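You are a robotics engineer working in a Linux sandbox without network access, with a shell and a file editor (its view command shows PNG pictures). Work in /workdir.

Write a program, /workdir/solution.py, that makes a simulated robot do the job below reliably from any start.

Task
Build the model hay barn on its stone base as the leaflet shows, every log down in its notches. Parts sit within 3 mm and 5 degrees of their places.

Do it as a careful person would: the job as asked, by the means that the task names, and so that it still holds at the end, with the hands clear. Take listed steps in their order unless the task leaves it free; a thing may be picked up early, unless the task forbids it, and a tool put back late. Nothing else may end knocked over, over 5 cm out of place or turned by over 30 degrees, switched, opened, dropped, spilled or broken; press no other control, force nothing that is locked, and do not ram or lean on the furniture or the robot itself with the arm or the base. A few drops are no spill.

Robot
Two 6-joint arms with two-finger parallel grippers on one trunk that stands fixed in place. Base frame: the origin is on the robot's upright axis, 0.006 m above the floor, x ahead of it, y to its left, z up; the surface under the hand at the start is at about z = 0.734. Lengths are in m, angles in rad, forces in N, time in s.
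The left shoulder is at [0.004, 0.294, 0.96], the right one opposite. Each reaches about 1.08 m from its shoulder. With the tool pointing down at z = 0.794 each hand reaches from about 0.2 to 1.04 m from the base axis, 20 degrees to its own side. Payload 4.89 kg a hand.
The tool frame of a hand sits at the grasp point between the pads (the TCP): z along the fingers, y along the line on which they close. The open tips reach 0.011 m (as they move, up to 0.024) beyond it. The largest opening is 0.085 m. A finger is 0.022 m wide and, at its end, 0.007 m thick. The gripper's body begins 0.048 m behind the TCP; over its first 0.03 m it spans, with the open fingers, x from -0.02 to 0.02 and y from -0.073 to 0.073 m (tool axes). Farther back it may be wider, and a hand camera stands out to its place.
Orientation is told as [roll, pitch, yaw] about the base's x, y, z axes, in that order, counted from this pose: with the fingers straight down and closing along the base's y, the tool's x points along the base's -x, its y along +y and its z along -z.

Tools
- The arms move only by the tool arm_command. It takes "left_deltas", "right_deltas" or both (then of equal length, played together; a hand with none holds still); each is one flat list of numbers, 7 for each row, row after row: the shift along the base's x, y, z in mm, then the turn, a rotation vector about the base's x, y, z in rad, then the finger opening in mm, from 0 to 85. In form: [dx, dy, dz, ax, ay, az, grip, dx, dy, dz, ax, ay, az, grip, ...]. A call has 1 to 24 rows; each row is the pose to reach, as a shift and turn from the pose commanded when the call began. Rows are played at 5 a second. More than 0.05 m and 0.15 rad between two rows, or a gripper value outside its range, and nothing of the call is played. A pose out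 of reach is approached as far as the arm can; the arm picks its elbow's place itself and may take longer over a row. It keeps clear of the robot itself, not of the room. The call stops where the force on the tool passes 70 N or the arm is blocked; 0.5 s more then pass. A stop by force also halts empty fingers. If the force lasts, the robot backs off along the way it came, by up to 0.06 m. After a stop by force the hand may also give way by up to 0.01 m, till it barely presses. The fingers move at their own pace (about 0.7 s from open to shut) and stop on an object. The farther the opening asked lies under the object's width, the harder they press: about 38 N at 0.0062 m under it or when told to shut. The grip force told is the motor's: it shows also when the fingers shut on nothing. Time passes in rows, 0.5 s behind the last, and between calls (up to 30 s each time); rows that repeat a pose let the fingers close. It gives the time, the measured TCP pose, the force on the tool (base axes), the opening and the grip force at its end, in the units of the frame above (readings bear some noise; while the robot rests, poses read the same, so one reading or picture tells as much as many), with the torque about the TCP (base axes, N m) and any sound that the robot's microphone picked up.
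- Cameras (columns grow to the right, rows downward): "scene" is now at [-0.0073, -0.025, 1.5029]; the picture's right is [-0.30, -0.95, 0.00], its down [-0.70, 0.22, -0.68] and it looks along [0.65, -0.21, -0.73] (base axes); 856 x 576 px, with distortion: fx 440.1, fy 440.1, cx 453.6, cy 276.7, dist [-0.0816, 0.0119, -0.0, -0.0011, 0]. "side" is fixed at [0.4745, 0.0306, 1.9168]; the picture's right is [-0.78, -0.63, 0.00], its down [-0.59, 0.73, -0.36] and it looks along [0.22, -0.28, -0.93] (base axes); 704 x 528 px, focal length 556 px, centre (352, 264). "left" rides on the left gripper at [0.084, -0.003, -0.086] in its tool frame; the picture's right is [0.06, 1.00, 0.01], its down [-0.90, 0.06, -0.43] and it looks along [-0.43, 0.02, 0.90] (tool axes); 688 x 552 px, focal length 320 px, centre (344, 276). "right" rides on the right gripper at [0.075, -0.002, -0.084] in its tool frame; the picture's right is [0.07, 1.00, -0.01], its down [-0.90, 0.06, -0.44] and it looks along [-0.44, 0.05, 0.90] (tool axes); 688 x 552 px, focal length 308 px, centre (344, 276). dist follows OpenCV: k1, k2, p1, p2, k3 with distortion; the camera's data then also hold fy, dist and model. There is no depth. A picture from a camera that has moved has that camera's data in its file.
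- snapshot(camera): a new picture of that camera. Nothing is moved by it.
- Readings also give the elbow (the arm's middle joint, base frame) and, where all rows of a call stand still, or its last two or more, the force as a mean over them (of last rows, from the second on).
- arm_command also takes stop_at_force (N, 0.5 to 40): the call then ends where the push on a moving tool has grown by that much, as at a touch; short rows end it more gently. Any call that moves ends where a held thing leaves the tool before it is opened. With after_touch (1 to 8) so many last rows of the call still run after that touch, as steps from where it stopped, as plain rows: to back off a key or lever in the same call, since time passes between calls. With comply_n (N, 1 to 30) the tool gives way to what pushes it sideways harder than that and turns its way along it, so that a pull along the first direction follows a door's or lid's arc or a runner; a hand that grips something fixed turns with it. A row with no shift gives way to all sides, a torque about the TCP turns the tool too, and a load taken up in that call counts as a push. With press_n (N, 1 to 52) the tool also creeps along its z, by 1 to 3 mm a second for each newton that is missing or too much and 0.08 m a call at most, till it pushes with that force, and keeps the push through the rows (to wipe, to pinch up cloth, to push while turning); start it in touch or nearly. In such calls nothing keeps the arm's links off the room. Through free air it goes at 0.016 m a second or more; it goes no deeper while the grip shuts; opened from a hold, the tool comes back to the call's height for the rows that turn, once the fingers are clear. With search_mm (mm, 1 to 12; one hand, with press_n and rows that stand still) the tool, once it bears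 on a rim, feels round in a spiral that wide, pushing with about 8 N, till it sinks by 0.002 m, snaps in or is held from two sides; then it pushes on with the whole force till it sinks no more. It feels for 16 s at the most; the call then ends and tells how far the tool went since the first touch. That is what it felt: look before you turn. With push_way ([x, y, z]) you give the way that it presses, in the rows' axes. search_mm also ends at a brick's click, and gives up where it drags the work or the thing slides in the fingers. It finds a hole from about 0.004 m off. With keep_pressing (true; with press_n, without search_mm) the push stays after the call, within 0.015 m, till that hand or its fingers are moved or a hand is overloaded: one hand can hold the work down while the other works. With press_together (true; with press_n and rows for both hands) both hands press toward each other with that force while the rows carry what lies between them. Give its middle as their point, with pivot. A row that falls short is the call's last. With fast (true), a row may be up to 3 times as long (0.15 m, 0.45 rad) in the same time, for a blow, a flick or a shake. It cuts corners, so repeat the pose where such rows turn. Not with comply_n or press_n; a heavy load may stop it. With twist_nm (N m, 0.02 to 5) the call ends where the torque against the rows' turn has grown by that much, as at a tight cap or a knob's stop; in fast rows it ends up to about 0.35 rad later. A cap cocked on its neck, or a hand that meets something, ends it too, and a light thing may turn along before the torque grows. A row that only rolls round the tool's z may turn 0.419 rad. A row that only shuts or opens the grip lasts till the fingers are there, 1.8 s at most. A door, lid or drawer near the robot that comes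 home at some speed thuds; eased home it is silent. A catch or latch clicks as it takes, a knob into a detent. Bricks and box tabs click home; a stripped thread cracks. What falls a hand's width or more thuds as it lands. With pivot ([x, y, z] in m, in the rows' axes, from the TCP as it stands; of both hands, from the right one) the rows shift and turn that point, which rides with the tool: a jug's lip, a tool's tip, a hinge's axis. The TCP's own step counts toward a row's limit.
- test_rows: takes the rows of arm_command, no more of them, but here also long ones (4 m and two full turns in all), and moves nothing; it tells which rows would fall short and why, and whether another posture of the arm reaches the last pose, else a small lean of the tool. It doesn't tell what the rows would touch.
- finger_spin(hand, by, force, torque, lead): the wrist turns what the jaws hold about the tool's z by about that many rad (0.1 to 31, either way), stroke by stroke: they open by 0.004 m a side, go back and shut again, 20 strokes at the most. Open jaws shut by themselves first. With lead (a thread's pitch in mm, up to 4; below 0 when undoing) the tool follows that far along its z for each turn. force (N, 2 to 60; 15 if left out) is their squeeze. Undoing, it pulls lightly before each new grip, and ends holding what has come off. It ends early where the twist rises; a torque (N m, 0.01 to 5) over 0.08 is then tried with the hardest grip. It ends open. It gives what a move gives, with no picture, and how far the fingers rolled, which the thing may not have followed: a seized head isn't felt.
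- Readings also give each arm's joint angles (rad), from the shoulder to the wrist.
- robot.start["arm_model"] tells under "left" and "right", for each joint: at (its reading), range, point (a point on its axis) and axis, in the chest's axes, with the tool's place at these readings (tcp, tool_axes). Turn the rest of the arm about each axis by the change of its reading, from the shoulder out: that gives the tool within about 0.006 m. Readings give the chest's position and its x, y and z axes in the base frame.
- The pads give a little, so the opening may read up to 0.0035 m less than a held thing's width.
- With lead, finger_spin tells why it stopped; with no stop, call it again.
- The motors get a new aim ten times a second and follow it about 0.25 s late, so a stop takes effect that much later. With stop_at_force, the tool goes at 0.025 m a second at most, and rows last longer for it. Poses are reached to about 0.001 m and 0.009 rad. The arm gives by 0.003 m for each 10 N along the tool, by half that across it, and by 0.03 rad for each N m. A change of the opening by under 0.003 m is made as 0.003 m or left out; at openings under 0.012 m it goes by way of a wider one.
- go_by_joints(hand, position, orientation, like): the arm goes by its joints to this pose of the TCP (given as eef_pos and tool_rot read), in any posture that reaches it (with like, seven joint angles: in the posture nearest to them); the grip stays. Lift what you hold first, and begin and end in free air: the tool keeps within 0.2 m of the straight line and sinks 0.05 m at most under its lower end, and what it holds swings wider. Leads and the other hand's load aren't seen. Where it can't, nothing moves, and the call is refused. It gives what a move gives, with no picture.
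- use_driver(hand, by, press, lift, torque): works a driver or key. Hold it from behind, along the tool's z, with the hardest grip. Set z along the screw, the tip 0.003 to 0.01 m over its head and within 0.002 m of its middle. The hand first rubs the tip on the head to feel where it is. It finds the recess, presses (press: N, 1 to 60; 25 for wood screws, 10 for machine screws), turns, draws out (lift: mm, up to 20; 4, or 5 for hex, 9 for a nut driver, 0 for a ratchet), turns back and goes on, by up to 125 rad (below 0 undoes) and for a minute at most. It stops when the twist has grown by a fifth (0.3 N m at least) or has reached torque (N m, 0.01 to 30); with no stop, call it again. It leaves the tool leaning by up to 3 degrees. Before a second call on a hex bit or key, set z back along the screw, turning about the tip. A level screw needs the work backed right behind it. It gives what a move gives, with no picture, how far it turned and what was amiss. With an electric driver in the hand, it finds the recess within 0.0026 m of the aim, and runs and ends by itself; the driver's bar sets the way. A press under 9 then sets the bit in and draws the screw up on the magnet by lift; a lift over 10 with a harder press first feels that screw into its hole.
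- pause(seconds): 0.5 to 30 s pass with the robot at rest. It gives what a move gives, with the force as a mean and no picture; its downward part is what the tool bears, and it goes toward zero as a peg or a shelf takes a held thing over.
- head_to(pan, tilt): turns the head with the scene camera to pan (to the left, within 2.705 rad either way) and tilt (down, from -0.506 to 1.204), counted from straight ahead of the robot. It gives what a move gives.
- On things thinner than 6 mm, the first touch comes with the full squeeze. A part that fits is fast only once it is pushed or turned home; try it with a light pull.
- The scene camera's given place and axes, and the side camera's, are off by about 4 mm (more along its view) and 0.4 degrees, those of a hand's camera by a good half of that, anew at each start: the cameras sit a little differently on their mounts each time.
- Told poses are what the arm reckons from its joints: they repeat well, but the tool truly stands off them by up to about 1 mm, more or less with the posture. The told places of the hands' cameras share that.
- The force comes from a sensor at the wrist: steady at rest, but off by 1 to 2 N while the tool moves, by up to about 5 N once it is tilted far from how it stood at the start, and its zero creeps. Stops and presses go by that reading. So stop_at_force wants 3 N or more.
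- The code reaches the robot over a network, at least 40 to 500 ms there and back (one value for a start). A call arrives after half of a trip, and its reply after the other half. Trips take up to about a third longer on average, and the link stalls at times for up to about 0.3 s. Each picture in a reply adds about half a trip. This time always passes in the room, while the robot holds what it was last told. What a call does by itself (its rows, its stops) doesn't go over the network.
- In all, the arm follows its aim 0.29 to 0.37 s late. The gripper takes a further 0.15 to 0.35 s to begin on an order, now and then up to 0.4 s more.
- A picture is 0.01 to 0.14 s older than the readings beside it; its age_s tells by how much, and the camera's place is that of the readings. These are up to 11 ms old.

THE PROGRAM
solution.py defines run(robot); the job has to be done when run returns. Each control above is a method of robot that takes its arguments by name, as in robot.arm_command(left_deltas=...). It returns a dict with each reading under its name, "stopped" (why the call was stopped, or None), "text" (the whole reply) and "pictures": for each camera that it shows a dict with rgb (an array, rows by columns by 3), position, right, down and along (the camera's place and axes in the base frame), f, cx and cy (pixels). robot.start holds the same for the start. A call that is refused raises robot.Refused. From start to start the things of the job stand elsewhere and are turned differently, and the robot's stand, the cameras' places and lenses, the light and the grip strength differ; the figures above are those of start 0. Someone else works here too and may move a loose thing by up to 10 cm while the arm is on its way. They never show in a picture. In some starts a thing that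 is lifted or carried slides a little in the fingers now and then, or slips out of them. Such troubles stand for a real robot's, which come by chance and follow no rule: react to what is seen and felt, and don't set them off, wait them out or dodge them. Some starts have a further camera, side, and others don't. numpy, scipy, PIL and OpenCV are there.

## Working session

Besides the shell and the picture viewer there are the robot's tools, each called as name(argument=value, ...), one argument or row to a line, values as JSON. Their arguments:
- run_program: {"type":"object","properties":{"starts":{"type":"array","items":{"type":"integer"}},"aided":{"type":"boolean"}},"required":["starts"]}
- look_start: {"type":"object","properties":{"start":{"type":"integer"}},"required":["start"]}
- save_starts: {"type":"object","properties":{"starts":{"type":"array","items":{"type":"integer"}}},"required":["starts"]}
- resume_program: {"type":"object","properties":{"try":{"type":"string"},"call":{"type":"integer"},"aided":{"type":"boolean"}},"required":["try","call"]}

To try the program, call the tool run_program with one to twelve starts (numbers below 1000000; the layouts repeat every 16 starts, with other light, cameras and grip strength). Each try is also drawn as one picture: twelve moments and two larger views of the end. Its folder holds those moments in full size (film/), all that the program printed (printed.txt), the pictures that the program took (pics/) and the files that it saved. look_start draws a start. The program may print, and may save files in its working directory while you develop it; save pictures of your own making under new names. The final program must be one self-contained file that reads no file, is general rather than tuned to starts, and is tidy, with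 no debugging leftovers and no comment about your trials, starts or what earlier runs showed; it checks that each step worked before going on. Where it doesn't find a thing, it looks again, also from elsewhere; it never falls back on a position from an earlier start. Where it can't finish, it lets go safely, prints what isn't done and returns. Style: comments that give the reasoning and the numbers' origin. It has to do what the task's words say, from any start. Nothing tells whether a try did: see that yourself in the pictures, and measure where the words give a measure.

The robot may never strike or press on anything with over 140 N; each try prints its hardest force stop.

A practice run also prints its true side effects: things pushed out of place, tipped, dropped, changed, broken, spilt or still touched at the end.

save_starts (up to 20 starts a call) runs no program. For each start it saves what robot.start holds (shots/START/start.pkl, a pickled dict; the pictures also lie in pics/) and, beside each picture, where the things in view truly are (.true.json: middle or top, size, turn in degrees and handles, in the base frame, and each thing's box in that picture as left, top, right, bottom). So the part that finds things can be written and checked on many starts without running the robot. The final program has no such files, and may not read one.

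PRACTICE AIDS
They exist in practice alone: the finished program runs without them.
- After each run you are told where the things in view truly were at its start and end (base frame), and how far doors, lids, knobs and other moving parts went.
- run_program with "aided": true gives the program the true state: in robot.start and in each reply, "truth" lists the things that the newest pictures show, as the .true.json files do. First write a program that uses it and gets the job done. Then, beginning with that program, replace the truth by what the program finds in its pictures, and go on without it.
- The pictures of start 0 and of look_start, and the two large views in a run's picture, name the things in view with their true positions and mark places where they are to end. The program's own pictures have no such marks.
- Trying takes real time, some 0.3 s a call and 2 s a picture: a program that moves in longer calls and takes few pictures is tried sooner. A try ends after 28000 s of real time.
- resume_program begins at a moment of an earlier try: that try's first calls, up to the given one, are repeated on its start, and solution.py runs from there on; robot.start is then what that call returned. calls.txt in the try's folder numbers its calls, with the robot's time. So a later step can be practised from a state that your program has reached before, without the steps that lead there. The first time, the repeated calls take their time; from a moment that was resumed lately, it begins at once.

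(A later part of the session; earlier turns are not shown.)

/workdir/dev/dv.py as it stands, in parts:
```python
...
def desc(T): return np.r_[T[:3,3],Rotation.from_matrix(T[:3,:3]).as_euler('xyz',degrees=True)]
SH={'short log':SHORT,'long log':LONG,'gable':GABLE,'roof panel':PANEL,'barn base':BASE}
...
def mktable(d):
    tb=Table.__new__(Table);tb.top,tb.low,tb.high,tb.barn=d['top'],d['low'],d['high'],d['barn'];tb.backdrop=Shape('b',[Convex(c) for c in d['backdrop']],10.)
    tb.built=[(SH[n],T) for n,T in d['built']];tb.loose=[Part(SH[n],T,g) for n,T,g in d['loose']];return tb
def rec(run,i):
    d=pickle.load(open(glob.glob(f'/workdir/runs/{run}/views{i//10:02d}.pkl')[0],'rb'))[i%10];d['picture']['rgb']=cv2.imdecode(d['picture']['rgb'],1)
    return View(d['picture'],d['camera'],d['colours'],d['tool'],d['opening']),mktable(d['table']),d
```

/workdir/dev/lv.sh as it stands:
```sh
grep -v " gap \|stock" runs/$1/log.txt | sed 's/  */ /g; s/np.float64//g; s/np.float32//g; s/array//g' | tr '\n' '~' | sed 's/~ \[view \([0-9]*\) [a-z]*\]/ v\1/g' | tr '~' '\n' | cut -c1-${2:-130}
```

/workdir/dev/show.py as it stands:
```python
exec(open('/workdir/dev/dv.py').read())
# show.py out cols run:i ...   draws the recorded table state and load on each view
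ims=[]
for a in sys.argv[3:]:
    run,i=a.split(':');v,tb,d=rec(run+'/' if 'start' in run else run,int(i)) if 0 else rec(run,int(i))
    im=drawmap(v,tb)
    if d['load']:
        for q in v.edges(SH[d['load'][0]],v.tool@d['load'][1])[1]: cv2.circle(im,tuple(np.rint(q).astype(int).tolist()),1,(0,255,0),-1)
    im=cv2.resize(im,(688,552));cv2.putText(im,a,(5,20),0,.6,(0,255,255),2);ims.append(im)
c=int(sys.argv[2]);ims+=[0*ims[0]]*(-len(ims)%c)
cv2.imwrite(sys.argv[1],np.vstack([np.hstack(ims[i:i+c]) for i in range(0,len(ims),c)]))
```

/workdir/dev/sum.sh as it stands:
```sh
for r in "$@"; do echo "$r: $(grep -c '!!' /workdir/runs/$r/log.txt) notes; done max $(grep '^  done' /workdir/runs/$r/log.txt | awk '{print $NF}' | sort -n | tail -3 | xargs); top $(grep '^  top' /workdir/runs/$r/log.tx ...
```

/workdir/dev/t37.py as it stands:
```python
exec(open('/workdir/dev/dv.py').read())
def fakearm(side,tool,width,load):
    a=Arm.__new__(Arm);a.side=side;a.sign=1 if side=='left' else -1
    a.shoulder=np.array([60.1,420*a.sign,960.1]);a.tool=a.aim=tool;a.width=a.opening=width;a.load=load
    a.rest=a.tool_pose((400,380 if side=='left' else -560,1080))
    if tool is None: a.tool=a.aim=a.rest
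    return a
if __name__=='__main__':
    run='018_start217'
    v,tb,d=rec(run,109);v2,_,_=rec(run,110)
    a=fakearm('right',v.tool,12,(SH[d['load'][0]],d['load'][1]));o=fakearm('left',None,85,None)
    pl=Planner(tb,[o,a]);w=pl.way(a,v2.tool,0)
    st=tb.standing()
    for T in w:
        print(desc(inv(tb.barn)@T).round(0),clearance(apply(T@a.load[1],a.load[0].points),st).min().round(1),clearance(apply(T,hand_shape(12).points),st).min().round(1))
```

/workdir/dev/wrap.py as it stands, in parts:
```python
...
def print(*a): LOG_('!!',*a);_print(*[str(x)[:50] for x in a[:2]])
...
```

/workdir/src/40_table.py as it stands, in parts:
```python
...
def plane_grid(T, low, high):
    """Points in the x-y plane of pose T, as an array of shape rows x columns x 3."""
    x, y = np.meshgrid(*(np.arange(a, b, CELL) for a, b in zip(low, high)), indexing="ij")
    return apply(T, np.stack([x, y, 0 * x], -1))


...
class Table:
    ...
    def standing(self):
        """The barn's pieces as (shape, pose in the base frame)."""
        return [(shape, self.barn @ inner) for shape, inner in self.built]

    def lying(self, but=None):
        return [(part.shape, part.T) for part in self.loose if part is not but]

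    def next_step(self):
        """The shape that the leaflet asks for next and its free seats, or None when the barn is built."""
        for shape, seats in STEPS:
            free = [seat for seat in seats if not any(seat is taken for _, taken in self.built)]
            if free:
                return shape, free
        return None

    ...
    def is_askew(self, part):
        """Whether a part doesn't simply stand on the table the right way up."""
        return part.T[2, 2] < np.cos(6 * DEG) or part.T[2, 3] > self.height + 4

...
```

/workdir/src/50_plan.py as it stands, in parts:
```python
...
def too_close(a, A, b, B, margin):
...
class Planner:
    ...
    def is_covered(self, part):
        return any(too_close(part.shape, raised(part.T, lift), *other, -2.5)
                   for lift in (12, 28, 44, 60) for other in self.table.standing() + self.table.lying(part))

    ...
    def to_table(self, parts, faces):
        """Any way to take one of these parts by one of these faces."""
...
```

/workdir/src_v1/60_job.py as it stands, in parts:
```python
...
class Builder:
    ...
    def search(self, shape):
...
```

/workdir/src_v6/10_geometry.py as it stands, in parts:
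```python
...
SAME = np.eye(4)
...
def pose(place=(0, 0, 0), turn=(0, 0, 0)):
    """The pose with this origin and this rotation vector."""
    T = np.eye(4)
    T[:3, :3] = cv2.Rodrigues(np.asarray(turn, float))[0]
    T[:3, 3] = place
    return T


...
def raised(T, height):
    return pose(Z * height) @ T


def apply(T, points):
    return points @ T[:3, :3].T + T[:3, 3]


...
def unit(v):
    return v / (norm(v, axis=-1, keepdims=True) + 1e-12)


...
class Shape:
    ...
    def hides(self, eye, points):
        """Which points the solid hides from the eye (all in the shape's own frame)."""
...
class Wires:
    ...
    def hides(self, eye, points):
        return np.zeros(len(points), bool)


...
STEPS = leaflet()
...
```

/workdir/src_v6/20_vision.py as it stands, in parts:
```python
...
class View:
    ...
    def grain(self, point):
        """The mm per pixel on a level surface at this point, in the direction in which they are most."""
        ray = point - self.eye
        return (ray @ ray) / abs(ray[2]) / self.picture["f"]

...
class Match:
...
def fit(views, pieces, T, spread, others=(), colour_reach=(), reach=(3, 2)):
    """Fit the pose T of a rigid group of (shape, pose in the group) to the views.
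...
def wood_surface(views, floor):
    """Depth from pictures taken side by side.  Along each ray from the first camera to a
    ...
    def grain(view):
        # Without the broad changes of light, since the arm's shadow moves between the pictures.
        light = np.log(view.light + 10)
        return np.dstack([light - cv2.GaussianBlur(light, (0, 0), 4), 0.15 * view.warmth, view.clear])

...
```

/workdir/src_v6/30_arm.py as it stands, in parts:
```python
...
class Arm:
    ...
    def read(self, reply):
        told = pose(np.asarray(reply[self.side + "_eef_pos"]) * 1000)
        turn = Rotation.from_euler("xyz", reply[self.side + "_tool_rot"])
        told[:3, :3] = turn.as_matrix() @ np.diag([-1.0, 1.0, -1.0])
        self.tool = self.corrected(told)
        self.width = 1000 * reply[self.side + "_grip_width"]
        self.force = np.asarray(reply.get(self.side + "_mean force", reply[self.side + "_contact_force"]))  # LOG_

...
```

run_program(
  starts=[471,472,473,474,475,476,477,479],
)

```text
start 471: the program ran to its end; ended at 1136 s after 494 calls; force stops 0; side effects: none; picture: runs/035_start471/film.png
truly, at the start (base frame, m): barn base middle [0.598, -0.173, 0.766], turned -18.0 degrees; short log middle [1.019, -0.518, 0.761], turned 180.0 degrees; short log middle [0.741, -0.007, 0.761], turned -179.0 degrees; long log middle [0.966, -0.467, 0.761], turned 10.0 degrees; long log middle [0.724, -0.37, 0.761], turned 10.0 degrees; short log middle [0.694, 0.176, 0.761], turned -166.0 degrees; short log middle [0.726, 0.111, 0.761], turned 7.0 degrees; long log middle [0.741, -0.311, 0.761], turned 15.0 degrees; long log middle [0.884, -0.634, 0.761], turned 180.0 degrees; short log middle [0.659, -0.434, 0.761],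 turned -5.0 degrees; short log middle [0.728, -0.478, 0.761], turned 4.0 degrees; long log middle [0.732, -0.532, 0.761], turned -168.0 degrees; long log middle [0.711, 0.059, 0.761], turned 13.0 degrees; long log middle [0.828, -0.581, 0.761], turned 179.0 degrees; gable middle [0.597, 0.233, 0.772], turned -1.0 degrees; roof panel middle [0.928, 0.185, 0.76], turned 34.0 degrees
truly, at the end (base frame, m): barn base middle [0.598, -0.173, 0.766], turned -18.0 degrees; short log middle [0.66, -0.194, 0.828], turned -107.0 degrees; short log middle [0.66, -0.193, 0.782], turned -108.0 degrees; long log middle [0.597, -0.173, 0.884], turned -17.0 degrees; long log middle [0.584, -0.216, 0.816], turned -17.0 degrees; short log middle [0.534, -0.154, 0.828], turned -107.0 degrees; short log middle [0.534, -0.154, 0.805], turned 73.0 degrees; long log middle [0.584, -0.216, 0.794], turned -17.0 degrees; long log middle [0.61, -0.132, 0.839], turned 163.0 degrees; short log middle [0.534, -0.153, 0.782], turned 73.0 degrees; short log middle [0.66, -0.194, 0.805], turned 72.0 degrees; long log middle [0.61, -0.132, 0.816], turned 163.0 degrees; long log middle [0.61, -0.132, 0.794], turned -17.0 degrees; long log middle [0.584, -0.216, 0.839], turned 163.0 degrees; gable middle [0.534, -0.153, 0.862], turned -108.0 degrees; roof panel middle [0.581, -0.224, 0.877], turned 163.0 degrees
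a gable slipped out
a gable slipped out
a long log slipped out
a roof panel slipped out
a roof panel slipped out
the roof panel can't be made out in the fingers
The barn is built.

start 472: the program ran to its end; ended at 936 s after 440 calls; force stops 0; side effects: none; picture: runs/035_start472/film.png
truly, at the start (base frame, m): barn base middle [0.7, -0.203, 0.754], turned -154.0 degrees; short log middle [0.964, -0.623, 0.749], turned -147.0 degrees; short log middle [0.932, -0.492, 0.749], turned 168.0 degrees; long log middle [0.594, -0.667, 0.749], turned -179.0 degrees; long log middle [0.722, -0.414, 0.749], turned 14.0 degrees; short log middle [0.604, -0.606, 0.749], turned 175.0 degrees; short log middle [0.67, 0.035, 0.749], turned 1.0 degrees; long log middle [0.826, -0.338, 0.749], turned -2.0 degrees; long log middle [0.651, 0.141, 0.749], turned 3.0 degrees; short log middle [0.753, -0.497, 0.749], turned -172.0 degrees; short log middle [0.674, -0.559, 0.749], turned -16.0 degrees; long log middle [0.767, -0.67, 0.749], turned 60.0 degrees; long log middle [0.67, 0.089, 0.749], turned -175.0 degrees; long log middle [0.727, -0.044, 0.749], turned 9.0 degrees; gable middle [0.73, 0.331, 0.76], turned -167.0 degrees; roof panel middle [1.022, 0.129, 0.748], turned -162.0 degrees
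truly, at the end (base frame, m): barn base middle [0.7, -0.203, 0.754], turned -154.0 degrees; short log middle [0.76, -0.174, 0.816], turned 115.0 degrees; short log middle [0.759, -0.174, 0.793], turned 115.0 degrees; long log middle [0.719, -0.242, 0.827], turned -155.0 degrees; long log middle [0.719, -0.242, 0.804], turned 25.0 degrees; short log middle [0.641, -0.231, 0.816], turned 115.0 degrees; short log middle [0.641, -0.231, 0.77], turned -65.0 degrees; long log middle [0.719, -0.242, 0.782], turned 26.0 degrees; long log middle [0.682, -0.162, 0.827], turned 25.0 degrees; short log middle [0.76, -0.174, 0.77], turned 115.0 degrees; short log middle [0.64, -0.231, 0.793], turned -64.0 degrees; long log middle [0.7, -0.202, 0.872], turned 25.0 degrees; long log middle [0.681, -0.163, 0.804], turned -155.0 degrees; long log middle [0.681, -0.163, 0.782], turned 26.0 degrees; gable middle [0.76, -0.174, 0.85], turned -65.0 degrees; roof panel middle [0.677, -0.154, 0.865], turned -155.0 degrees
a gable slipped out
the left arm didn't get through
a gable slipped out
the gable can't be made out in the fingers
a long log slipped out
a roof panel slipped out
a roof panel slipped out
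The barn is built.

start 473: the program ran to its end; ended at 800 s after 336 calls; force stops 0; side effects: none; picture: runs/035_start473/film.png
truly, at the start (base frame, m): barn base middle [0.641, -0.212, 0.755], turned 75.0 degrees; short log middle [0.662, -0.482, 0.749], turned -7.0 degrees; short log middle [0.879, -0.74, 0.749], turned 160.0 degrees; long log middle [0.792, -0.677, 0.749], turned 4.0 degrees; long log middle [0.867, -0.618, 0.749], turned -17.0 degrees; short log middle [0.841, -0.468, 0.749], turned -68.0 degrees; short log middle [0.613, -0.402, 0.749], turned -178.0 degrees; long log middle [0.644, -0.756, 0.749], turned 163.0 degrees; long log middle [0.717, 0.106, 0.749], turned -6.0 degrees; short log middle [0.747, 0.005, 0.749], turned -176.0 degrees; short log middle [0.767, 0.058, 0.749], turned -4.0 degrees; long log middle [0.693, -0.547, 0.749], turned -1.0 degrees; long log middle [0.556, -0.649, 0.749], turned -9.0 degrees; long log middle [0.745, -0.065, 0.749], turned -9.0 degrees; gable middle [0.796, 0.155, 0.761], turned -12.0 degrees; roof panel middle [0.991, 0.118, 0.748], turned -129.0 degrees
truly, at the end (base frame, m): barn base middle [0.641, -0.212, 0.755], turned 75.0 degrees; short log middle [0.623, -0.274, 0.794], turned -15.0 degrees; short log middle [0.658, -0.146, 0.816], turned 165.0 degrees; long log middle [0.597, -0.198, 0.828], turned 75.0 degrees; long log middle [0.682, -0.221, 0.828], turned 75.0 degrees; short log middle [0.623, -0.274, 0.816], turned -15.0 degrees; short log middle [0.623, -0.275, 0.771], turned 165.0 degrees; long log middle [0.684, -0.221, 0.864], turned -106.0 degrees; long log middle [0.599, -0.2, 0.782], turned -105.0 degrees; short log middle [0.658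, -0.148, 0.771], turned 165.0 degrees; short log middle [0.658, -0.147, 0.794], turned -15.0 degrees; long log middle [0.683, -0.222, 0.805], turned 75.0 degrees; long log middle [0.598, -0.199, 0.805], turned 75.0 degrees; long log middle [0.683, -0.223, 0.782], turned 75.0 degrees; gable middle [0.671, -0.051, 0.761], turned -15.0 degrees; roof panel middle [0.991, 0.118, 0.748], turned -129.0 degrees
ere is no room to set the long log down
there is no room to set the long log down
there is no room to set the long log down
there is no room to set the long log down
there is no room to set the long log down
there is no room to set the long log down
there is no room to set the long log down
there is no room to set the long log down
there is no room to set the long log down
there is no room to set the long log down
there is no room to set the long log down
there is no room to set the long log down
there is no room to set the long log down
there is no room to set the long log down
there is no room to set the long log down
there is no room to set the long log down
there is no room to set the long log down
there is no room to set the long log down
there is no room to set the long log down
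there is no room to set the long log down
there is no room to set the long log down
there is no room to set the long log down
there is no room to set the long log down
there is no room to set the long log down
there is no room to set the long log down
there is no room to set the long log down
there is no room to set the long log down
there is no room to set the long log down
there is no room to set the long log down
there is no room to set the long log down
there is no room to set the long log down
there is no room to set the long log down
there is no room to set the long log down
there is no room to set the long log down
there is no room to set the long log down
there is no room to set the long log down
there is no room to set the long log down
there is no room to set the long log down
there is no room to set the long log down
there is no room to set the long log down
there is no room to set the long log down
there is no room to set the long log down
there is no room to set the long log down
there is no room to set the long log down
there is no room to set the long log down
there is no room to set the long log down
there is no room to set the long log down
there is no room to set the long log down
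there is no room to set the long log down
there is no room to set the long log down
there is no room to set the long log down
there is no room to set the long log down
there is no room to set the long log down
there is no room to set the long log down
there is no room to set the long log down
there is no room to set the long log down
there is no room to set the long log down
there is no room to set the long log down
Not in place on the barn: 3 x long log, 2 x gable, 2 x roof panel

start 474: the program ran to its end; ended at 703 s after 315 calls; force stops 0; side effects: none; picture: runs/035_start474/film.png
truly, at the start (base frame, m): barn base middle [0.612, 0.061, 0.747], turned 13.0 degrees; short log middle [0.998, -0.243, 0.742], turned -14.0 degrees; short log middle [0.533, -0.251, 0.742], turned 179.0 degrees; long log middle [0.773, -0.465, 0.742], turned -156.0 degrees; long log middle [0.852, -0.178, 0.742], turned -81.0 degrees; short log middle [0.665, 0.406, 0.742], turned 3.0 degrees; short log middle [0.72, -0.406, 0.742], turned 9.0 degrees; long log middle [0.711, -0.131, 0.742], turned -3.0 degrees; long log middle [1.033, -0.432, 0.742], turned 174.0 degrees; short log middle [0.696, -0.179, 0.742], turned -9.0 degrees; short log middle [0.687, 0.225, 0.742], turned 180.0 degrees; long log middle [0.673, 0.338, 0.742], turned 9.0 degrees; long log middle [0.689, 0.271, 0.742], turned -1.0 degrees; long log middle [0.738, -0.299, 0.742], turned -163.0 degrees; gable middle [0.513, 0.302, 0.753], turned 78.0 degrees; roof panel middle [0.883, 0.397, 0.741], turned 92.0 degrees
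truly, at the end (base frame, m): barn base middle [0.612, 0.061, 0.747], turned 13.0 degrees; short log middle [0.677, 0.074, 0.808], turned 101.0 degrees; short log middle [0.548, 0.048, 0.786], turned 101.0 degrees; long log middle [0.603, 0.104, 0.82], turned -169.0 degrees; long log middle [0.62, 0.018, 0.82], turned 11.0 degrees; short log middle [0.677, 0.074, 0.786], turned -79.0 degrees; short log middle [0.547, 0.049, 0.808], turned 101.0 degrees; long log middle [0.621, 0.018, 0.774], turned 12.0 degrees; long log middle [0.626, 0.019, 0.859], turned 12.0 degrees; short log middle [0.548, 0.047, 0.763], turned -78.0 degrees; short log middle [0.677, 0.075, 0.763], turned 102.0 degrees; long log middle [0.604, 0.104, 0.797], turned 11.0 degrees; long log middle [0.603, 0.104, 0.774], turned 12.0 degrees; long log middle [0.621, 0.018, 0.797], turned -169.0 degrees; gable middle [0.583, 0.025, 0.842], turned 65.0 degrees; roof panel middle [0.883, 0.397, 0.741], turned 92.0 degrees
ere is no room to set the long log down
there is no room to set the long log down
there is no room to set the long log down
there is no room to set the long log down
there is no room to set the long log down
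there is no room to set the long log down
there is no room to set the long log down
there is no room to set the long log down
there is no room to set the long log down
there is no room to set the long log down
there is no room to set the long log down
there is no room to set the long log down
there is no room to set the long log down
there is no room to set the long log down
there is no room to set the long log down
there is no room to set the long log down
there is no room to set the long log down
there is no room to set the long log down
there is no room to set the long log down
there is no room to set the long log down
there is no room to set the long log down
there is no room to set the long log down
there is no room to set the long log down
there is no room to set the long log down
there is no room to set the long log down
there is no room to set the long log down
there is no room to set the long log down
there is no room to set the long log down
there is no room to set the long log down
there is no room to set the long log down
there is no room to set the long log down
there is no room to set the long log down
there is no room to set the long log down
there is no room to set the long log down
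there is no room to set the long log down
there is no room to set the long log down
there is no room to set the long log down
there is no room to set the long log down
there is no room to set the long log down
there is no room to set the long log down
there is no room to set the long log down
there is no room to set the long log down
there is no room to set the long log down
there is no room to set the long log down
there is no room to set the long log down
there is no room to set the long log down
there is no room to set the long log down
there is no room to set the long log down
there is no room to set the long log down
there is no room to set the long log down
there is no room to set the long log down
there is no room to set the long log down
there is no room to set the long log down
there is no room to set the long log down
there is no room to set the long log down
there is no room to set the long log down
there is no room to set the long log down
there is no room to set the long log down
Not in place on the barn: 3 x long log, 2 x gable, 2 x roof panel

start 475: the program ran to its end; ended at 978 s after 422 calls; force stops 0; side effects: none; picture: runs/035_start475/film.png
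truly, at the start (base frame, m): barn base middle [0.654, -0.172, 0.759], turned -179.0 degrees; short log middle [0.984, -0.525, 0.754], turned 13.0 degrees; short log middle [0.778, -0.593, 0.754], turned -34.0 degrees; long log middle [0.777, -0.381, 0.754], turned 20.0 degrees; long log middle [0.81, -0.296, 0.754], turned 0.0 degrees; short log middle [0.691, 0.079, 0.754], turned -170.0 degrees; short log middle [0.619, -0.648, 0.754], turned 96.0 degrees; long log middle [1.059, -0.375, 0.754], turned -179.0 degrees; long log middle [0.744, 0.205, 0.754], turned 9.0 degrees; short log middle [0.964, -0.607, 0.754], turned 20.0 degrees; short log middle [0.682, 0.019, 0.754], turned 0.0 degrees; long log middle [0.699, 0.131, 0.754], turned 10.0 degrees; long log middle [1.041, -0.452, 0.754], turned 1.0 degrees; long log middle [0.76, -0.482, 0.754], turned -156.0 degrees; gable middle [0.749, 0.283, 0.765], turned 23.0 degrees; roof panel middle [0.966, 0.284, 0.753], turned -105.0 degrees
truly, at the end (base frame, m): barn base middle [0.654, -0.172, 0.759], turned -179.0 degrees; short log middle [0.721, -0.171, 0.82], turned 91.0 degrees; short log middle [0.721, -0.171, 0.798], turned 91.0 degrees; long log middle [0.656, -0.216, 0.809], turned 1.0 degrees; long log middle [0.655, -0.216, 0.786], turned 1.0 degrees; short log middle [0.588, -0.173, 0.775], turned 91.0 degrees; short log middle [0.589, -0.173, 0.798], turned -89.0 degrees; long log middle [0.654, -0.171, 0.877], turned -179.0 degrees; long log middle [0.655, -0.128, 0.809], turned 1.0 degrees; short log middle [0.589, -0.173, 0.82], turned 91.0 degrees; short log middle [0.72, -0.171, 0.775], turned -89.0 degrees; long log middle [0.654, -0.128, 0.786], turned 1.0 degrees; long log middle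 [0.654, -0.128, 0.832], turned 1.0 degrees; long log middle [0.655, -0.216, 0.832], turned -179.0 degrees; gable middle [0.588, -0.172, 0.854], turned -89.0 degrees; roof panel middle [0.654, -0.224, 0.87], turned -179.0 degrees
the left arm didn't get through
a roof panel slipped out
a roof panel slipped out
a roof panel slipped out
a roof panel slipped out
The barn is built.

start 476: the program ran to its end; ended at 925 s after 449 calls; force stops 0; side effects: none; picture: runs/035_start476/film.png
truly, at the start (base frame, m): barn base middle [0.768, -0.139, 0.749], turned -105.0 degrees; short log middle [0.894, -0.574, 0.743], turned 69.0 degrees; short log middle [0.773, 0.056, 0.743], turned 178.0 degrees; long log middle [1.025, -0.42, 0.743], turned -29.0 degrees; long log middle [0.692, -0.37, 0.743], turned 165.0 degrees; short log middle [0.686, 0.125, 0.743], turned 26.0 degrees; short log middle [0.569, -0.494, 0.743], turned 25.0 degrees; long log middle [0.688, -0.31, 0.743], turned -13.0 degrees; long log middle [0.831, 0.2, 0.743], turned -8.0 degrees; short log middle [0.918, -0.459, 0.743], turned 5.0 degrees; short log middle [0.722, -0.467, 0.743], turned -10.0 degrees; long log middle [0.823, 0.367, 0.743], turned -180.0 degrees; long log middle [1.09, -0.543, 0.743], turned -151.0 degrees; long log middle [0.715, -0.556, 0.743], turned 177.0 degrees; gable middle [0.882, 0.242, 0.754], turned -5.0 degrees; roof panel middle [0.973, 0.038, 0.742], turned -91.0 degrees
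truly, at the end (base frame, m): barn base middle [0.768, -0.139, 0.749], turned -105.0 degrees; short log middle [0.785, -0.074, 0.81], turned -16.0 degrees; short log middle [0.785, -0.075, 0.765], turned 165.0 degrees; long log middle [0.81, -0.15, 0.822], turned 75.0 degrees; long log middle [0.81, -0.15, 0.776], turned -105.0 degrees; short log middle [0.785, -0.075, 0.788], turned -15.0 degrees; short log middle [0.75, -0.202, 0.81], turned -15.0 degrees; long log middle [0.725, -0.127, 0.776], turned 75.0 degrees; long log middle [0.725, -0.126, 0.799], turned -105.0 degrees; short log middle [0.75, -0.202, 0.788], turned -15.0 degrees; short log middle [0.751, -0.202, 0.765], turned -15.0 degrees; long log middle [0.725, -0.127, 0.822], turned 75.0 degrees; long log middle [0.768, -0.139, 0.867], turned -105.0 degrees; long log middle [0.809, -0.15, 0.799], turned -105.0 degrees; gable middle [0.786, -0.075, 0.844], turned -15.0 degrees; roof panel middle [0.82, -0.153, 0.86], turned -105.0 degrees
a gable slipped out
a gable slipped out
a long log slipped out
a roof panel slipped out
The barn is built.

start 477: the program ran to its end; ended at 1085 s after 539 calls; force stops 0; side effects: none; picture: runs/035_start477/film.png
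truly, at the start (base frame, m): barn base middle [0.656, -0.274, 0.763], turned -5.0 degrees; short log middle [0.843, -0.522, 0.758], turned 50.0 degrees; short log middle [0.724, 0.074, 0.758], turned 3.0 degrees; long log middle [0.648, -0.629, 0.758], turned 8.0 degrees; long log middle [0.661, -0.502, 0.758], turned -18.0 degrees; short log middle [0.65, -0.565, 0.758], turned 2.0 degrees; short log middle [0.559, -0.736, 0.758], turned -132.0 degrees; long log middle [0.589, -0.407, 0.758], turned -16.0 degrees; long log middle [0.829, -0.749, 0.758], turned 148.0 degrees; short log middle [0.937, -0.7, 0.758], turned -86.0 degrees; short log middle [0.712, -0.855, 0.758], turned 3.0 degrees; long log middle [0.709, -0.007, 0.758], turned -10.0 degrees; long log middle [0.714, -0.05, 0.758], turned -11.0 degrees; long log middle [0.745, -0.138, 0.758], turned -11.0 degrees; gable middle [0.747, 0.144, 0.769], turned -12.0 degrees; roof panel middle [0.969, 0.021, 0.757], turned -41.0 degrees
truly, at the end (base frame, m): barn base middle [0.656, -0.274, 0.763], turned -5.0 degrees; short log middle [0.721, -0.28, 0.802], turned 85.0 degrees; short log middle [0.59, -0.268, 0.78], turned -95.0 degrees; long log middle [0.651, -0.318, 0.836], turned -5.0 degrees; long log middle [0.651, -0.318, 0.814], turned -5.0 degrees; short log middle [0.721, -0.28, 0.78], turned 85.0 degrees; short log middle [0.59, -0.268, 0.802], turned 85.0 degrees; long log middle [0.652, -0.318, 0.791], turned -5.0 degrees; long log middle [0.655, -0.274, 0.881], turned 175.0 degrees; short log middle [0.589, -0.269, 0.825], turned 85.0 degrees; short log middle [0.721, -0.28, 0.825], turned 85.0 degrees; long log middle [0.658, -0.231, 0.836], turned -5.0 degrees; long log middle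 [0.659, -0.231, 0.814], turned -5.0 degrees; long log middle [0.66, -0.23, 0.791], turned -5.0 degrees; gable middle [0.72, -0.28, 0.859], turned -95.0 degrees; roof panel middle [0.65, -0.327, 0.875], turned -5.0 degrees
a short log slipped out
a gable slipped out
a gable slipped out
a long log slipped out
a roof panel slipped out
a roof panel slipped out
a roof panel slipped out
The barn is built.

start 479: the program ran to its end; ended at 997 s after 477 calls; force stops 0; side effects: none; picture: runs/035_start479/film.png
truly, at the start (base frame, m): barn base middle [0.812, -0.164, 0.764], turned -102.0 degrees; short log middle [0.794, -0.709, 0.759], turned 81.0 degrees; short log middle [0.692, -0.69, 0.759], turned 79.0 degrees; long log middle [0.703, -0.517, 0.759], turned -168.0 degrees; long log middle [0.719, -0.414, 0.759], turned -5.0 degrees; short log middle [0.838, -0.385, 0.759], turned 170.0 degrees; short log middle [0.798, -0.584, 0.759], turned -26.0 degrees; long log middle [0.941, -0.682, 0.759], turned 69.0 degrees; long log middle [0.974, -0.551, 0.759], turned 173.0 degrees; short log middle [1.025, -0.462, 0.759], turned -21.0 degrees; short log middle [0.706, 0.087, 0.759], turned -16.0 degrees; long log middle [0.935, 0.347, 0.759], turned -179.0 degrees; long log middle [0.758, 0.021, 0.759], turned 0.0 degrees; long log middle [0.64, -0.116, 0.759], turned 64.0 degrees; gable middle [0.793, 0.157, 0.77], turned -8.0 degrees; roof panel middle [1.05, 0.137, 0.758], turned 157.0 degrees
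truly, at the end (base frame, m): barn base middle [0.812, -0.164, 0.764], turned -102.0 degrees; short log middle [0.799, -0.228, 0.826], turned 168.0 degrees; short log middle [0.826, -0.099, 0.803], turned 168.0 degrees; long log middle [0.855, -0.173, 0.815], turned -102.0 degrees; long log middle [0.856, -0.173, 0.792], turned 78.0 degrees; short log middle [0.799, -0.228, 0.781], turned 168.0 degrees; short log middle [0.799, -0.228, 0.803], turned -12.0 degrees; long log middle [0.812, -0.164, 0.882], turned 78.0 degrees; long log middle [0.855, -0.173, 0.837], turned -102.0 degrees; short log middle [0.826, -0.099, 0.826], turned -12.0 degrees; short log middle [0.826, -0.099, 0.781], turned -12.0 degrees; long log middle [0.769, -0.155, 0.837], turned 78.0 degrees; long log middle [0.77, -0.154, 0.792], turned 78.0 degrees; long log middle [0.769, -0.155, 0.815], turned 78.0 degrees; gable middle [0.825, -0.1, 0.86], turned -12.0 degrees; roof panel middle [0.864, -0.176, 0.876], turned -102.0 degrees
the fingers didn't get hold of the long log
a gable slipped out
a long log slipped out
a roof panel slipped out
a roof panel slipped out
a roof panel slipped out
The barn is built.
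```

```bash
cd /workdir; for s in 473 474; do echo == $s; sh dev/lv.sh 035_start$s | sed -n '/FORCED/,$p' | uniq | cut -c1-130 | head -32; done; cd runs; for r in 035*; do echo $r $(grep '^  top' $r/log.txt | awk '$3=="True" && $5>3.2{print $2 ":" $4 "/" $5}' | xargs); done;  sh ../dev/sum.sh 035*
```

```text
== 473
FORCED 20
drop at [ 619.8 -275.8 904.1 -179.7 0.7 164.6] barn [ -66.8 3.8 165.4 -179.7 0.7 89.8]
!! a gable slipped out
 call 270 628.3 0.0 0.032 stopped in row 4 (left hand): the held thing left the tool; the commanded pose is now the measured one
!! the left arm didn't get through v88 v89 v90 v91 v92 v93 v94 v95 v96 v97 v98 v99 v100 v101 v102 v103 v104
 stray 8674 0.68 [('gable', ([ 602.2, -247.2, 839.1, 0.3, -0.2, -15.7]), 0.9)]
 top 11 True 0.87 3.3 [-2.9 -1.3 0.1 -0. 0.9 0.3]
 top 12 True 0.82 2.8 [ 2.4 0.9 0.5 -1.1 -0.1 -0.1]
 top 13 True 0.95 3.6 [ 1.4 -3.2 0.4 -0.3 0.2 -0.1]
studied [ 641. -212.4 738.6] 7 11 []
gable right (0, 0, 0, 0) [ 658. -145.] table 689.4 v105
 pick True True [-0.1 -0. -0.1 0.3 -0.3 0. ] [0.99]
 gripped 708.0 22.0 [0.7 0.8 0.9] v106
 held [ 0.2 -0.1 -0.3 -0.2 -0.4 0.1] 0.95 22.0 v107
 held [ 0. -0. -0.1 -0. 0. -0. ] 0.95 22.0
 put [671.8 -50.7 738.6 0. 0. 164.9] [ 0.1 0. 0.3 0.1 0. -0.2] [ 0.5 0.6 -0.2] v108
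 pick False True [ 0. 0.3 0. 0. -0.1 -0.1] [0.96]
long log right (0, 0, 0, 0) [ 644. -756.] seat 724.7 v109
 pick False True [-0.4 0.6 0.1 -0. -0.1 0.1] [0.74, 0.61, 0.94, 0.78]
 gripped 743.1 22.0 [0. 1. 0.5] v110
 held [-0.1 0. 0.3 0.2 -0.3 -0.1] 0.85 22.0 v111
 held [-1.2 -0.1 1.8 0. 10.3 0.2] 0.9 22.0
 base [ 0. -0.1 -0. 0.1] 0.69 True lean [ 2.2 0.4 -0.1 -0. ] 0.71
 down [-1.5 -2.4 32.6 0. 7.3 0.3] [ 1.2 0.4 -0.7] v112
 held [ 1.9 0.5 3.7 0.2 1.4 -0.2] 0.65 22.0
 held [-1.3 0.2 6.3 0.5 2.6 0.1] 0.87 22.0 v113
 held [-1.6 0. 2.2 0.1 10.5 -0.3] 0.79 22.0
 held [-1. 0.1 1.8 0.5 10.4 -0.3] 0.76 22.0
 base [ 0.1 0.1 -0. -0. ] 0.54 True lean [ 2.4 0.4 -0.1 0.2] 0.67
!! the long log has slid too far in the fingers
!! there is no room to set the long log down
!! Not in place on the barn: 3 x long log, 2 x gable, 2 x roof panel
== 474
FORCED 9
!! the right arm didn't get through
 call 236 512.3 0.0318 0.0 stopped in row 7 (right hand): the held thing left the tool; the commanded pose is now the measured one
drop at [ 598.7 -17. 889.8 -179.9 0.3 -128. ] barn [ -30.4 -72.8 159.4 -179.9 0.3 -140.7]
!! a gable slipped out v74 v75 v76 v77 v78
 stray 17031 0.87 None
 top 10 False 0.82 2.4 [-1. 0.3 0.1 0.5 0.1 -2. ]
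 top 11 True 0.7 3.6 [ 1.9 -0.1 0.1 0.2 0. -2.3]
 top 12 False 0.58 9.9 [ 1. -7.6 4.2 -0.5 4.9 1.1]
studied [598.8 -16.9 871.5] 5 12 ['gable'] v79 v80 v81 v82 v83 v84 v85 v86 v87 v88 v89 v90 v91 v92 v93 v94 v95
 stray 17924 0.86 [('gable', ([570.2, 32.1, 845.6, 95.3, -5.6, 56.5]), (0.9))]
 stray 3371 0.99 [('long log', ([605.4, 104.2, 829.7, 89.2, 0.1, 11. ]), 0.93)]
 top 8 False 0.64 5.0 [ 1. 1.4 2.1 -0.3 -2.5 -0.4]
 top 9 False 0.85 3.9 [-2.7 0.5 0.7 0.5 -0.8 -2.1]
 top 10 False 0.9 3.2 [-1.8 0. -0.5 1.1 0.8 -2.5]
studied [612.3 60.7 730.4] 7 11 []
long log right (0, 0, -16, 0) [1033. -432.] table 578.9 v96
 pick False True [-0.4 0.3 0. -0. -0. -0.5] [0.77, 0.64, 0.91, 0.79]
 gripped 615.8 21.8 [1. 0.1 0. ] v97
 held [ 1.1 -0. 0.5 -0. 0.1 0.1] 0.83 21.8 v98
 held [ 0. -0. 0. -0.1 0. -0. ] 0.84 21.8
 put [ 960.9 -389.6 730.4 0. 0. -35.8] [-0.3 0. 0.4 -0.1 -0. 0. ] [1.7 0. 0.4] v99
 pick False True [-0.5 -0.3 0. -0. 0. 0. ] [0.77, 0.66, 0.88, 0.76]
long log right (0, 40, 0, 0) [ 960. -389.] seat 631.9 v100
 pick False True [ 0.1 0.4 0.3 0. -0. -0. ] [0.83, 0.65, 0.97, 0.77]
 gripped 649.7 21.8 [ 0.1 -0.5 0.9] v101
 held [ 0.4 0.1 0.2 -0.1 0.1 -0.1] 0.88 21.8 v102
 held [ 0.5 1.2 1.8 0.2 7.4 -0.6] 0.49 21.8
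 held [-0. -0.1 11.5 0.6 13.3 0.3] 0.9 21.8
 base [-0.5 0.1 -0. 0. ] 0.53 False lean [ 0.4 1. 0.2 -1. ] 0.41
 down [ 2.3 -0.6 38. 0.5 9.7 1.1] [-0.5 -0.7 0.6] v103
 held [-2.2 -0. 6.7 -0.2 4. 0. ] 0.84 21.8 v104
035_start471
035_start472
035_start473 11:0.87/3.3 13:0.95/3.6
035_start474 11:0.7/3.6
035_start475
035_start476
035_start477
035_start479
035_start471: 7 notes; done max 1.2 1.2 1.7; top T0.87/0.9 T0.78/1.1 T0.81/0.8
035_start472: 8 notes; done max 1.4 1.5 1.9; top T0.85/1.1 T0.78/1.3 T0.84/1.4
035_start473: 104 notes; done max 1.3 1.8 2.2; top T0.87/3.3 T0.82/2.8 T0.95/3.6
035_start474: 105 notes; done max 1.2 1.4 1.5; top F0.64/5.0 F0.85/3.9 F0.9/3.2
035_start475: 6 notes; done max 1.3 1.3 1.6; top T0.87/1.2 T0.76/2.2 T0.82/1.1
035_start476: 5 notes; done max 1.4 1.6 1.6; top T0.89/0.8 T0.78/1.0 T0.83/1.7
035_start477: 8 notes; done max 0.9 1.0 1.3; top T0.87/1.5 T0.85/1.0 T0.8/0.9
035_start479: 7 notes; done max 1.5 1.8 1.8; top T0.84/1.7 T0.81/1.5 T0.84/1.1
```

```bash
cd /workdir; python dev/show.py v/a.png 3 035_start473:105 035_start474:74 035_start474:91; cat > dev/t53.py <<'E'
import sys
sys.argv=sys.argv[:1]
exec(open('/workdir/dev/t43.py').read().split('n=0;tt')[0])
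np.set_printoptions(precision=1)
for run,i in (('035_start473',109),('035_start474',96)):
    _,tb,d=rec(run,i)
    arms=[fakearm(s,None,85,None) for s in ('left','right')];pl=Planner(tb,arms)
    for p in tb.loose:
        if tb.is_askew(p): print(run,p.shape.name,desc(inv(tb.barn)@p.T),pl.is_covered(p),[(o[0].name,l) for l in (12,28,44,60) for o in tb.standing()+tb.lying(p) if too_close(p.shape,raised(p.T,l),*o,-2.5)],bool(pl.to_table([p],(0,))),bool(pl.to_table([p],(1,-1,2))))
R=[rec('035_start474',i) for i in range(91,96)];views=[r[0] for r in R];tb=R[-1][1]
floor = plane_grid(pose((*tb.barn[:2,3], tb.height)), (-230, -230), (230, 230))
points, in_sight, wooden = wood_surface(views, floor);eye=views[0].eye;rays = unit(points - eye)
for shape,T in tb.standing()[7:]+[x for x in tb.lying() if x[1][2,3]>tb.height+20]:
    def hits(ends): return shape.hides(apply(inv(T), eye), apply(inv(T), ends[::3, ::3][in_sight[::3, ::3]])).sum()
    print(shape.name,desc(inv(tb.barn)@T),hits(points - 9 * rays * wooden[..., None]),hits(points + 300 * rays))
E
OMP_NUM_THREADS=1 python dev/t53.py
```

```text
035_start473 gable [-43.8  28.3 100.4   0.3  -0.2 -90.5] False [] True False
035_start473 long log [   2.7  -42.9   77.7    0.     0.5 -179.9] True [('gable', 12), ('gable', 28)] True False
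035_start473 long log [ 2.3 44.8 78.4 -1.3 -0.2 -0.1] True [('gable', 12), ('gable', 28), ('gable', 44), ('gable', 60)] True False
035_start474 long log [ -1.9 -43.6  77.6  -0.2   0.4 177.8] True [('gable', 12), ('gable', 28), ('gable', 44)] True False
035_start474 gable [-47.5 -18.6 115.3  95.9  -5.6  43.7] False [] False True
035_start474 long log [ 2.8 43.9 99.2 88.9  0.1 -1.7] True [('gable', 12), ('gable', 28)] False True
long log [ 0.  44.  55.4  0.   0.  -0. ] 4 486
long log [  0.  -44.   55.4   0.    0.  180. ] 19 572
short log [-66.    0.   66.7   0.    0.  -90. ] 5 398
short log [66.   0.  66.7  0.   0.  90. ] 16 502
long log [ 0. 44. 78.  0.  0. -0.] 212 581
long log [ -1.9 -43.8  78.1  -0.    0.  177.7] 12 693
```

View /workdir/v/a.png

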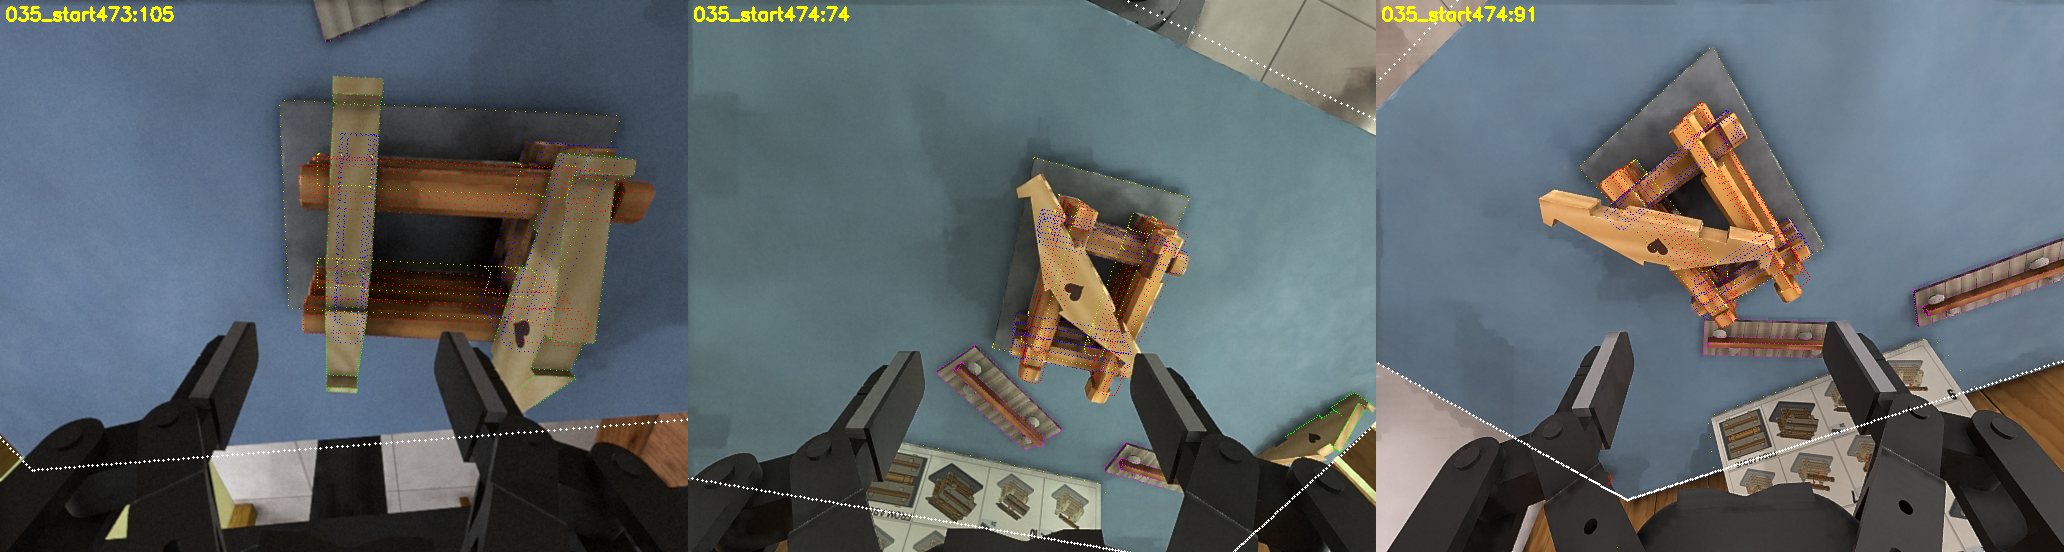

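```bash
cd /workdir; cat > dev/t54.py <<'E'
exec(open('/workdir/dev/dv.py').read())
import re
P,Q=[],[]
for run in sys.argv[1:]:
    if not os.path.exists(f'/workdir/runs/{run}/log.txt'): continue
    for l in open(f'/workdir/runs/{run}/log.txt'):
        m=re.search(r'\[view (\d+)',l)
        if m: last=int(m.group(1))
        if l.startswith('studied'):
            R=[rec(run,i) for i in range(last-4,last+1)]
            views=[r[0] for r in R[:5]];tb=R[4][1]
            if len(tb.built)<2 or not tb.next_step() or views[0].grain(tb.barn[:3,3])>1.8: continue
            st=tb.standing();sh,seats=tb.next_step()
            def sup(sh,T,o): return fit(views,[(sh,SAME)],T,(2,2,.5,.005,.005,.02),o,reach=(4,2))[1]
            P.append(sup(*st[-1],st[:-1]));Q.append(sup(sh,tb.barn@seats[0],st))
            if '474' in run: print(last,P[-1])
print('present',np.percentile(P,(0,5,10,25,50)),'absent',np.percentile(Q,(50,75,90,95,100)),len(P))
E
cd runs; A=$(ls -d 035* 034*); B=$(ls -d 032*| grep -v 450); cd ..; (OMP_NUM_THREADS=1 python dev/t54.py $A > /tmp/a.txt 2>&1 &  OMP_NUM_THREADS=1 python dev/t54.py $B > /tmp/b.txt 2>&1; wait); cat /tmp/a.txt /tmp/b.txt; sed -n '/def free_spot/,/def meeting/p' src/50_plan.py | tail -8
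```

```text
78 0.3208920657634735
95 0.3145446181297302
present [0.   0.32 0.71 0.77 0.83] absent [0.61 0.85 0.94 0.94 0.97] 57
present [0.71 0.77 0.78 0.81 0.87] absent [0.8  0.87 0.93 0.95 0.97] 44
                         for P in alike(shape, T)[:2] if taker.reaches(P @ grasp.tool, 25)]
                if ((handy or not choosy) and not any(too_close(shape, T, *other, 25) for other in obstacles)
                        and self.can_stand(arm, raised(T, 2) @ inv(held), arm.width + 14, obstacles)
                        and (not choosy or any(self.can_stand(*way, obstacles) for way in handy))):
                    return T
        return None

    def meeting(self, giver, load, opening):
```

```bash
cd /workdir; python - <<'E'
s=open('dev/t54.py').read()
a=s.index("            def sup");b=s.index("print('present'")
s=s[:a]+'''            floor = plane_grid(pose((*tb.barn[:2,3], tb.height)), (-230, -230), (230, 230))
            points, in_sight, wooden = wood_surface(views, floor);eye=views[0].eye;rays = unit(points - eye)
            def share(shape,T):
                def hits(ends): return shape.hides(apply(inv(T), eye), apply(inv(T), ends[::3, ::3][in_sight[::3, ::3]])).sum()
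                return round((hits(points - 9 * rays * wooden[..., None])-10)/(1+hits(points + 300 * rays)),2)
            P.append(max(share(*p) for p in st[1:]));Q.append(share(sh,tb.barn@seats[0]))
print('present',sorted(P)[-8:],'absent',np.percentile(Q,(0,5,10,25,50)),len(P))
'''
open('dev/t55.py','w').write(s.replace("sorted(P)","np.sort(P)"))
E
cd runs; A=$(ls -d 035* 034*); B=$(ls -d 032*| grep -v 450); cd ..; (OMP_NUM_THREADS=1 python dev/t55.py $A > /tmp/a.txt 2>&1 &  OMP_NUM_THREADS=1 python dev/t55.py $B > /tmp/b.txt 2>&1; wait); cat /tmp/a.txt /tmp/b.txt
```

```text
present [0.13 0.14 0.19 0.19 0.25 0.27 0.28 0.35] absent [-10.    -2.08  -0.04  -0.03  -0.02] 57
present [0.1  0.1  0.11 0.11 0.12 0.12 0.16 0.2 ] absent [-10.    -0.04  -0.03  -0.02   0.  ] 44
```

```bash
cd /workdir; python - <<'E'
s=open('dev/dv.py').read()
s=s.replace("tb.built=[(SH[n],T) for n,T in d['built']]","tb.built=[(SH[n],next((q for _,qs in STEPS for q in qs if np.allclose(q,T)),T)) for n,T in d['built']]")
open('dev/dv.py','w').write(s)
E
cd runs; A=$(ls -d 035* 034* 032*| grep -v 450); cd ..; (OMP_NUM_THREADS=1 python dev/t54.py $A > /tmp/a.txt 2>&1 &  OMP_NUM_THREADS=1 python dev/t55.py $A > /tmp/b.txt 2>&1; wait); cat /tmp/a.txt /tmp/b.txt
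```

```text
78 0.3208920657634735
95 0.3145446181297302
present [0.   0.58 0.76 0.8  0.86] absent [0.36 0.47 0.55 0.88 0.92] 85
present [0.14 0.16 0.19 0.19 0.2  0.25 0.27 0.35] absent [-10.    -0.02   0.03   0.52   0.85] 85
```

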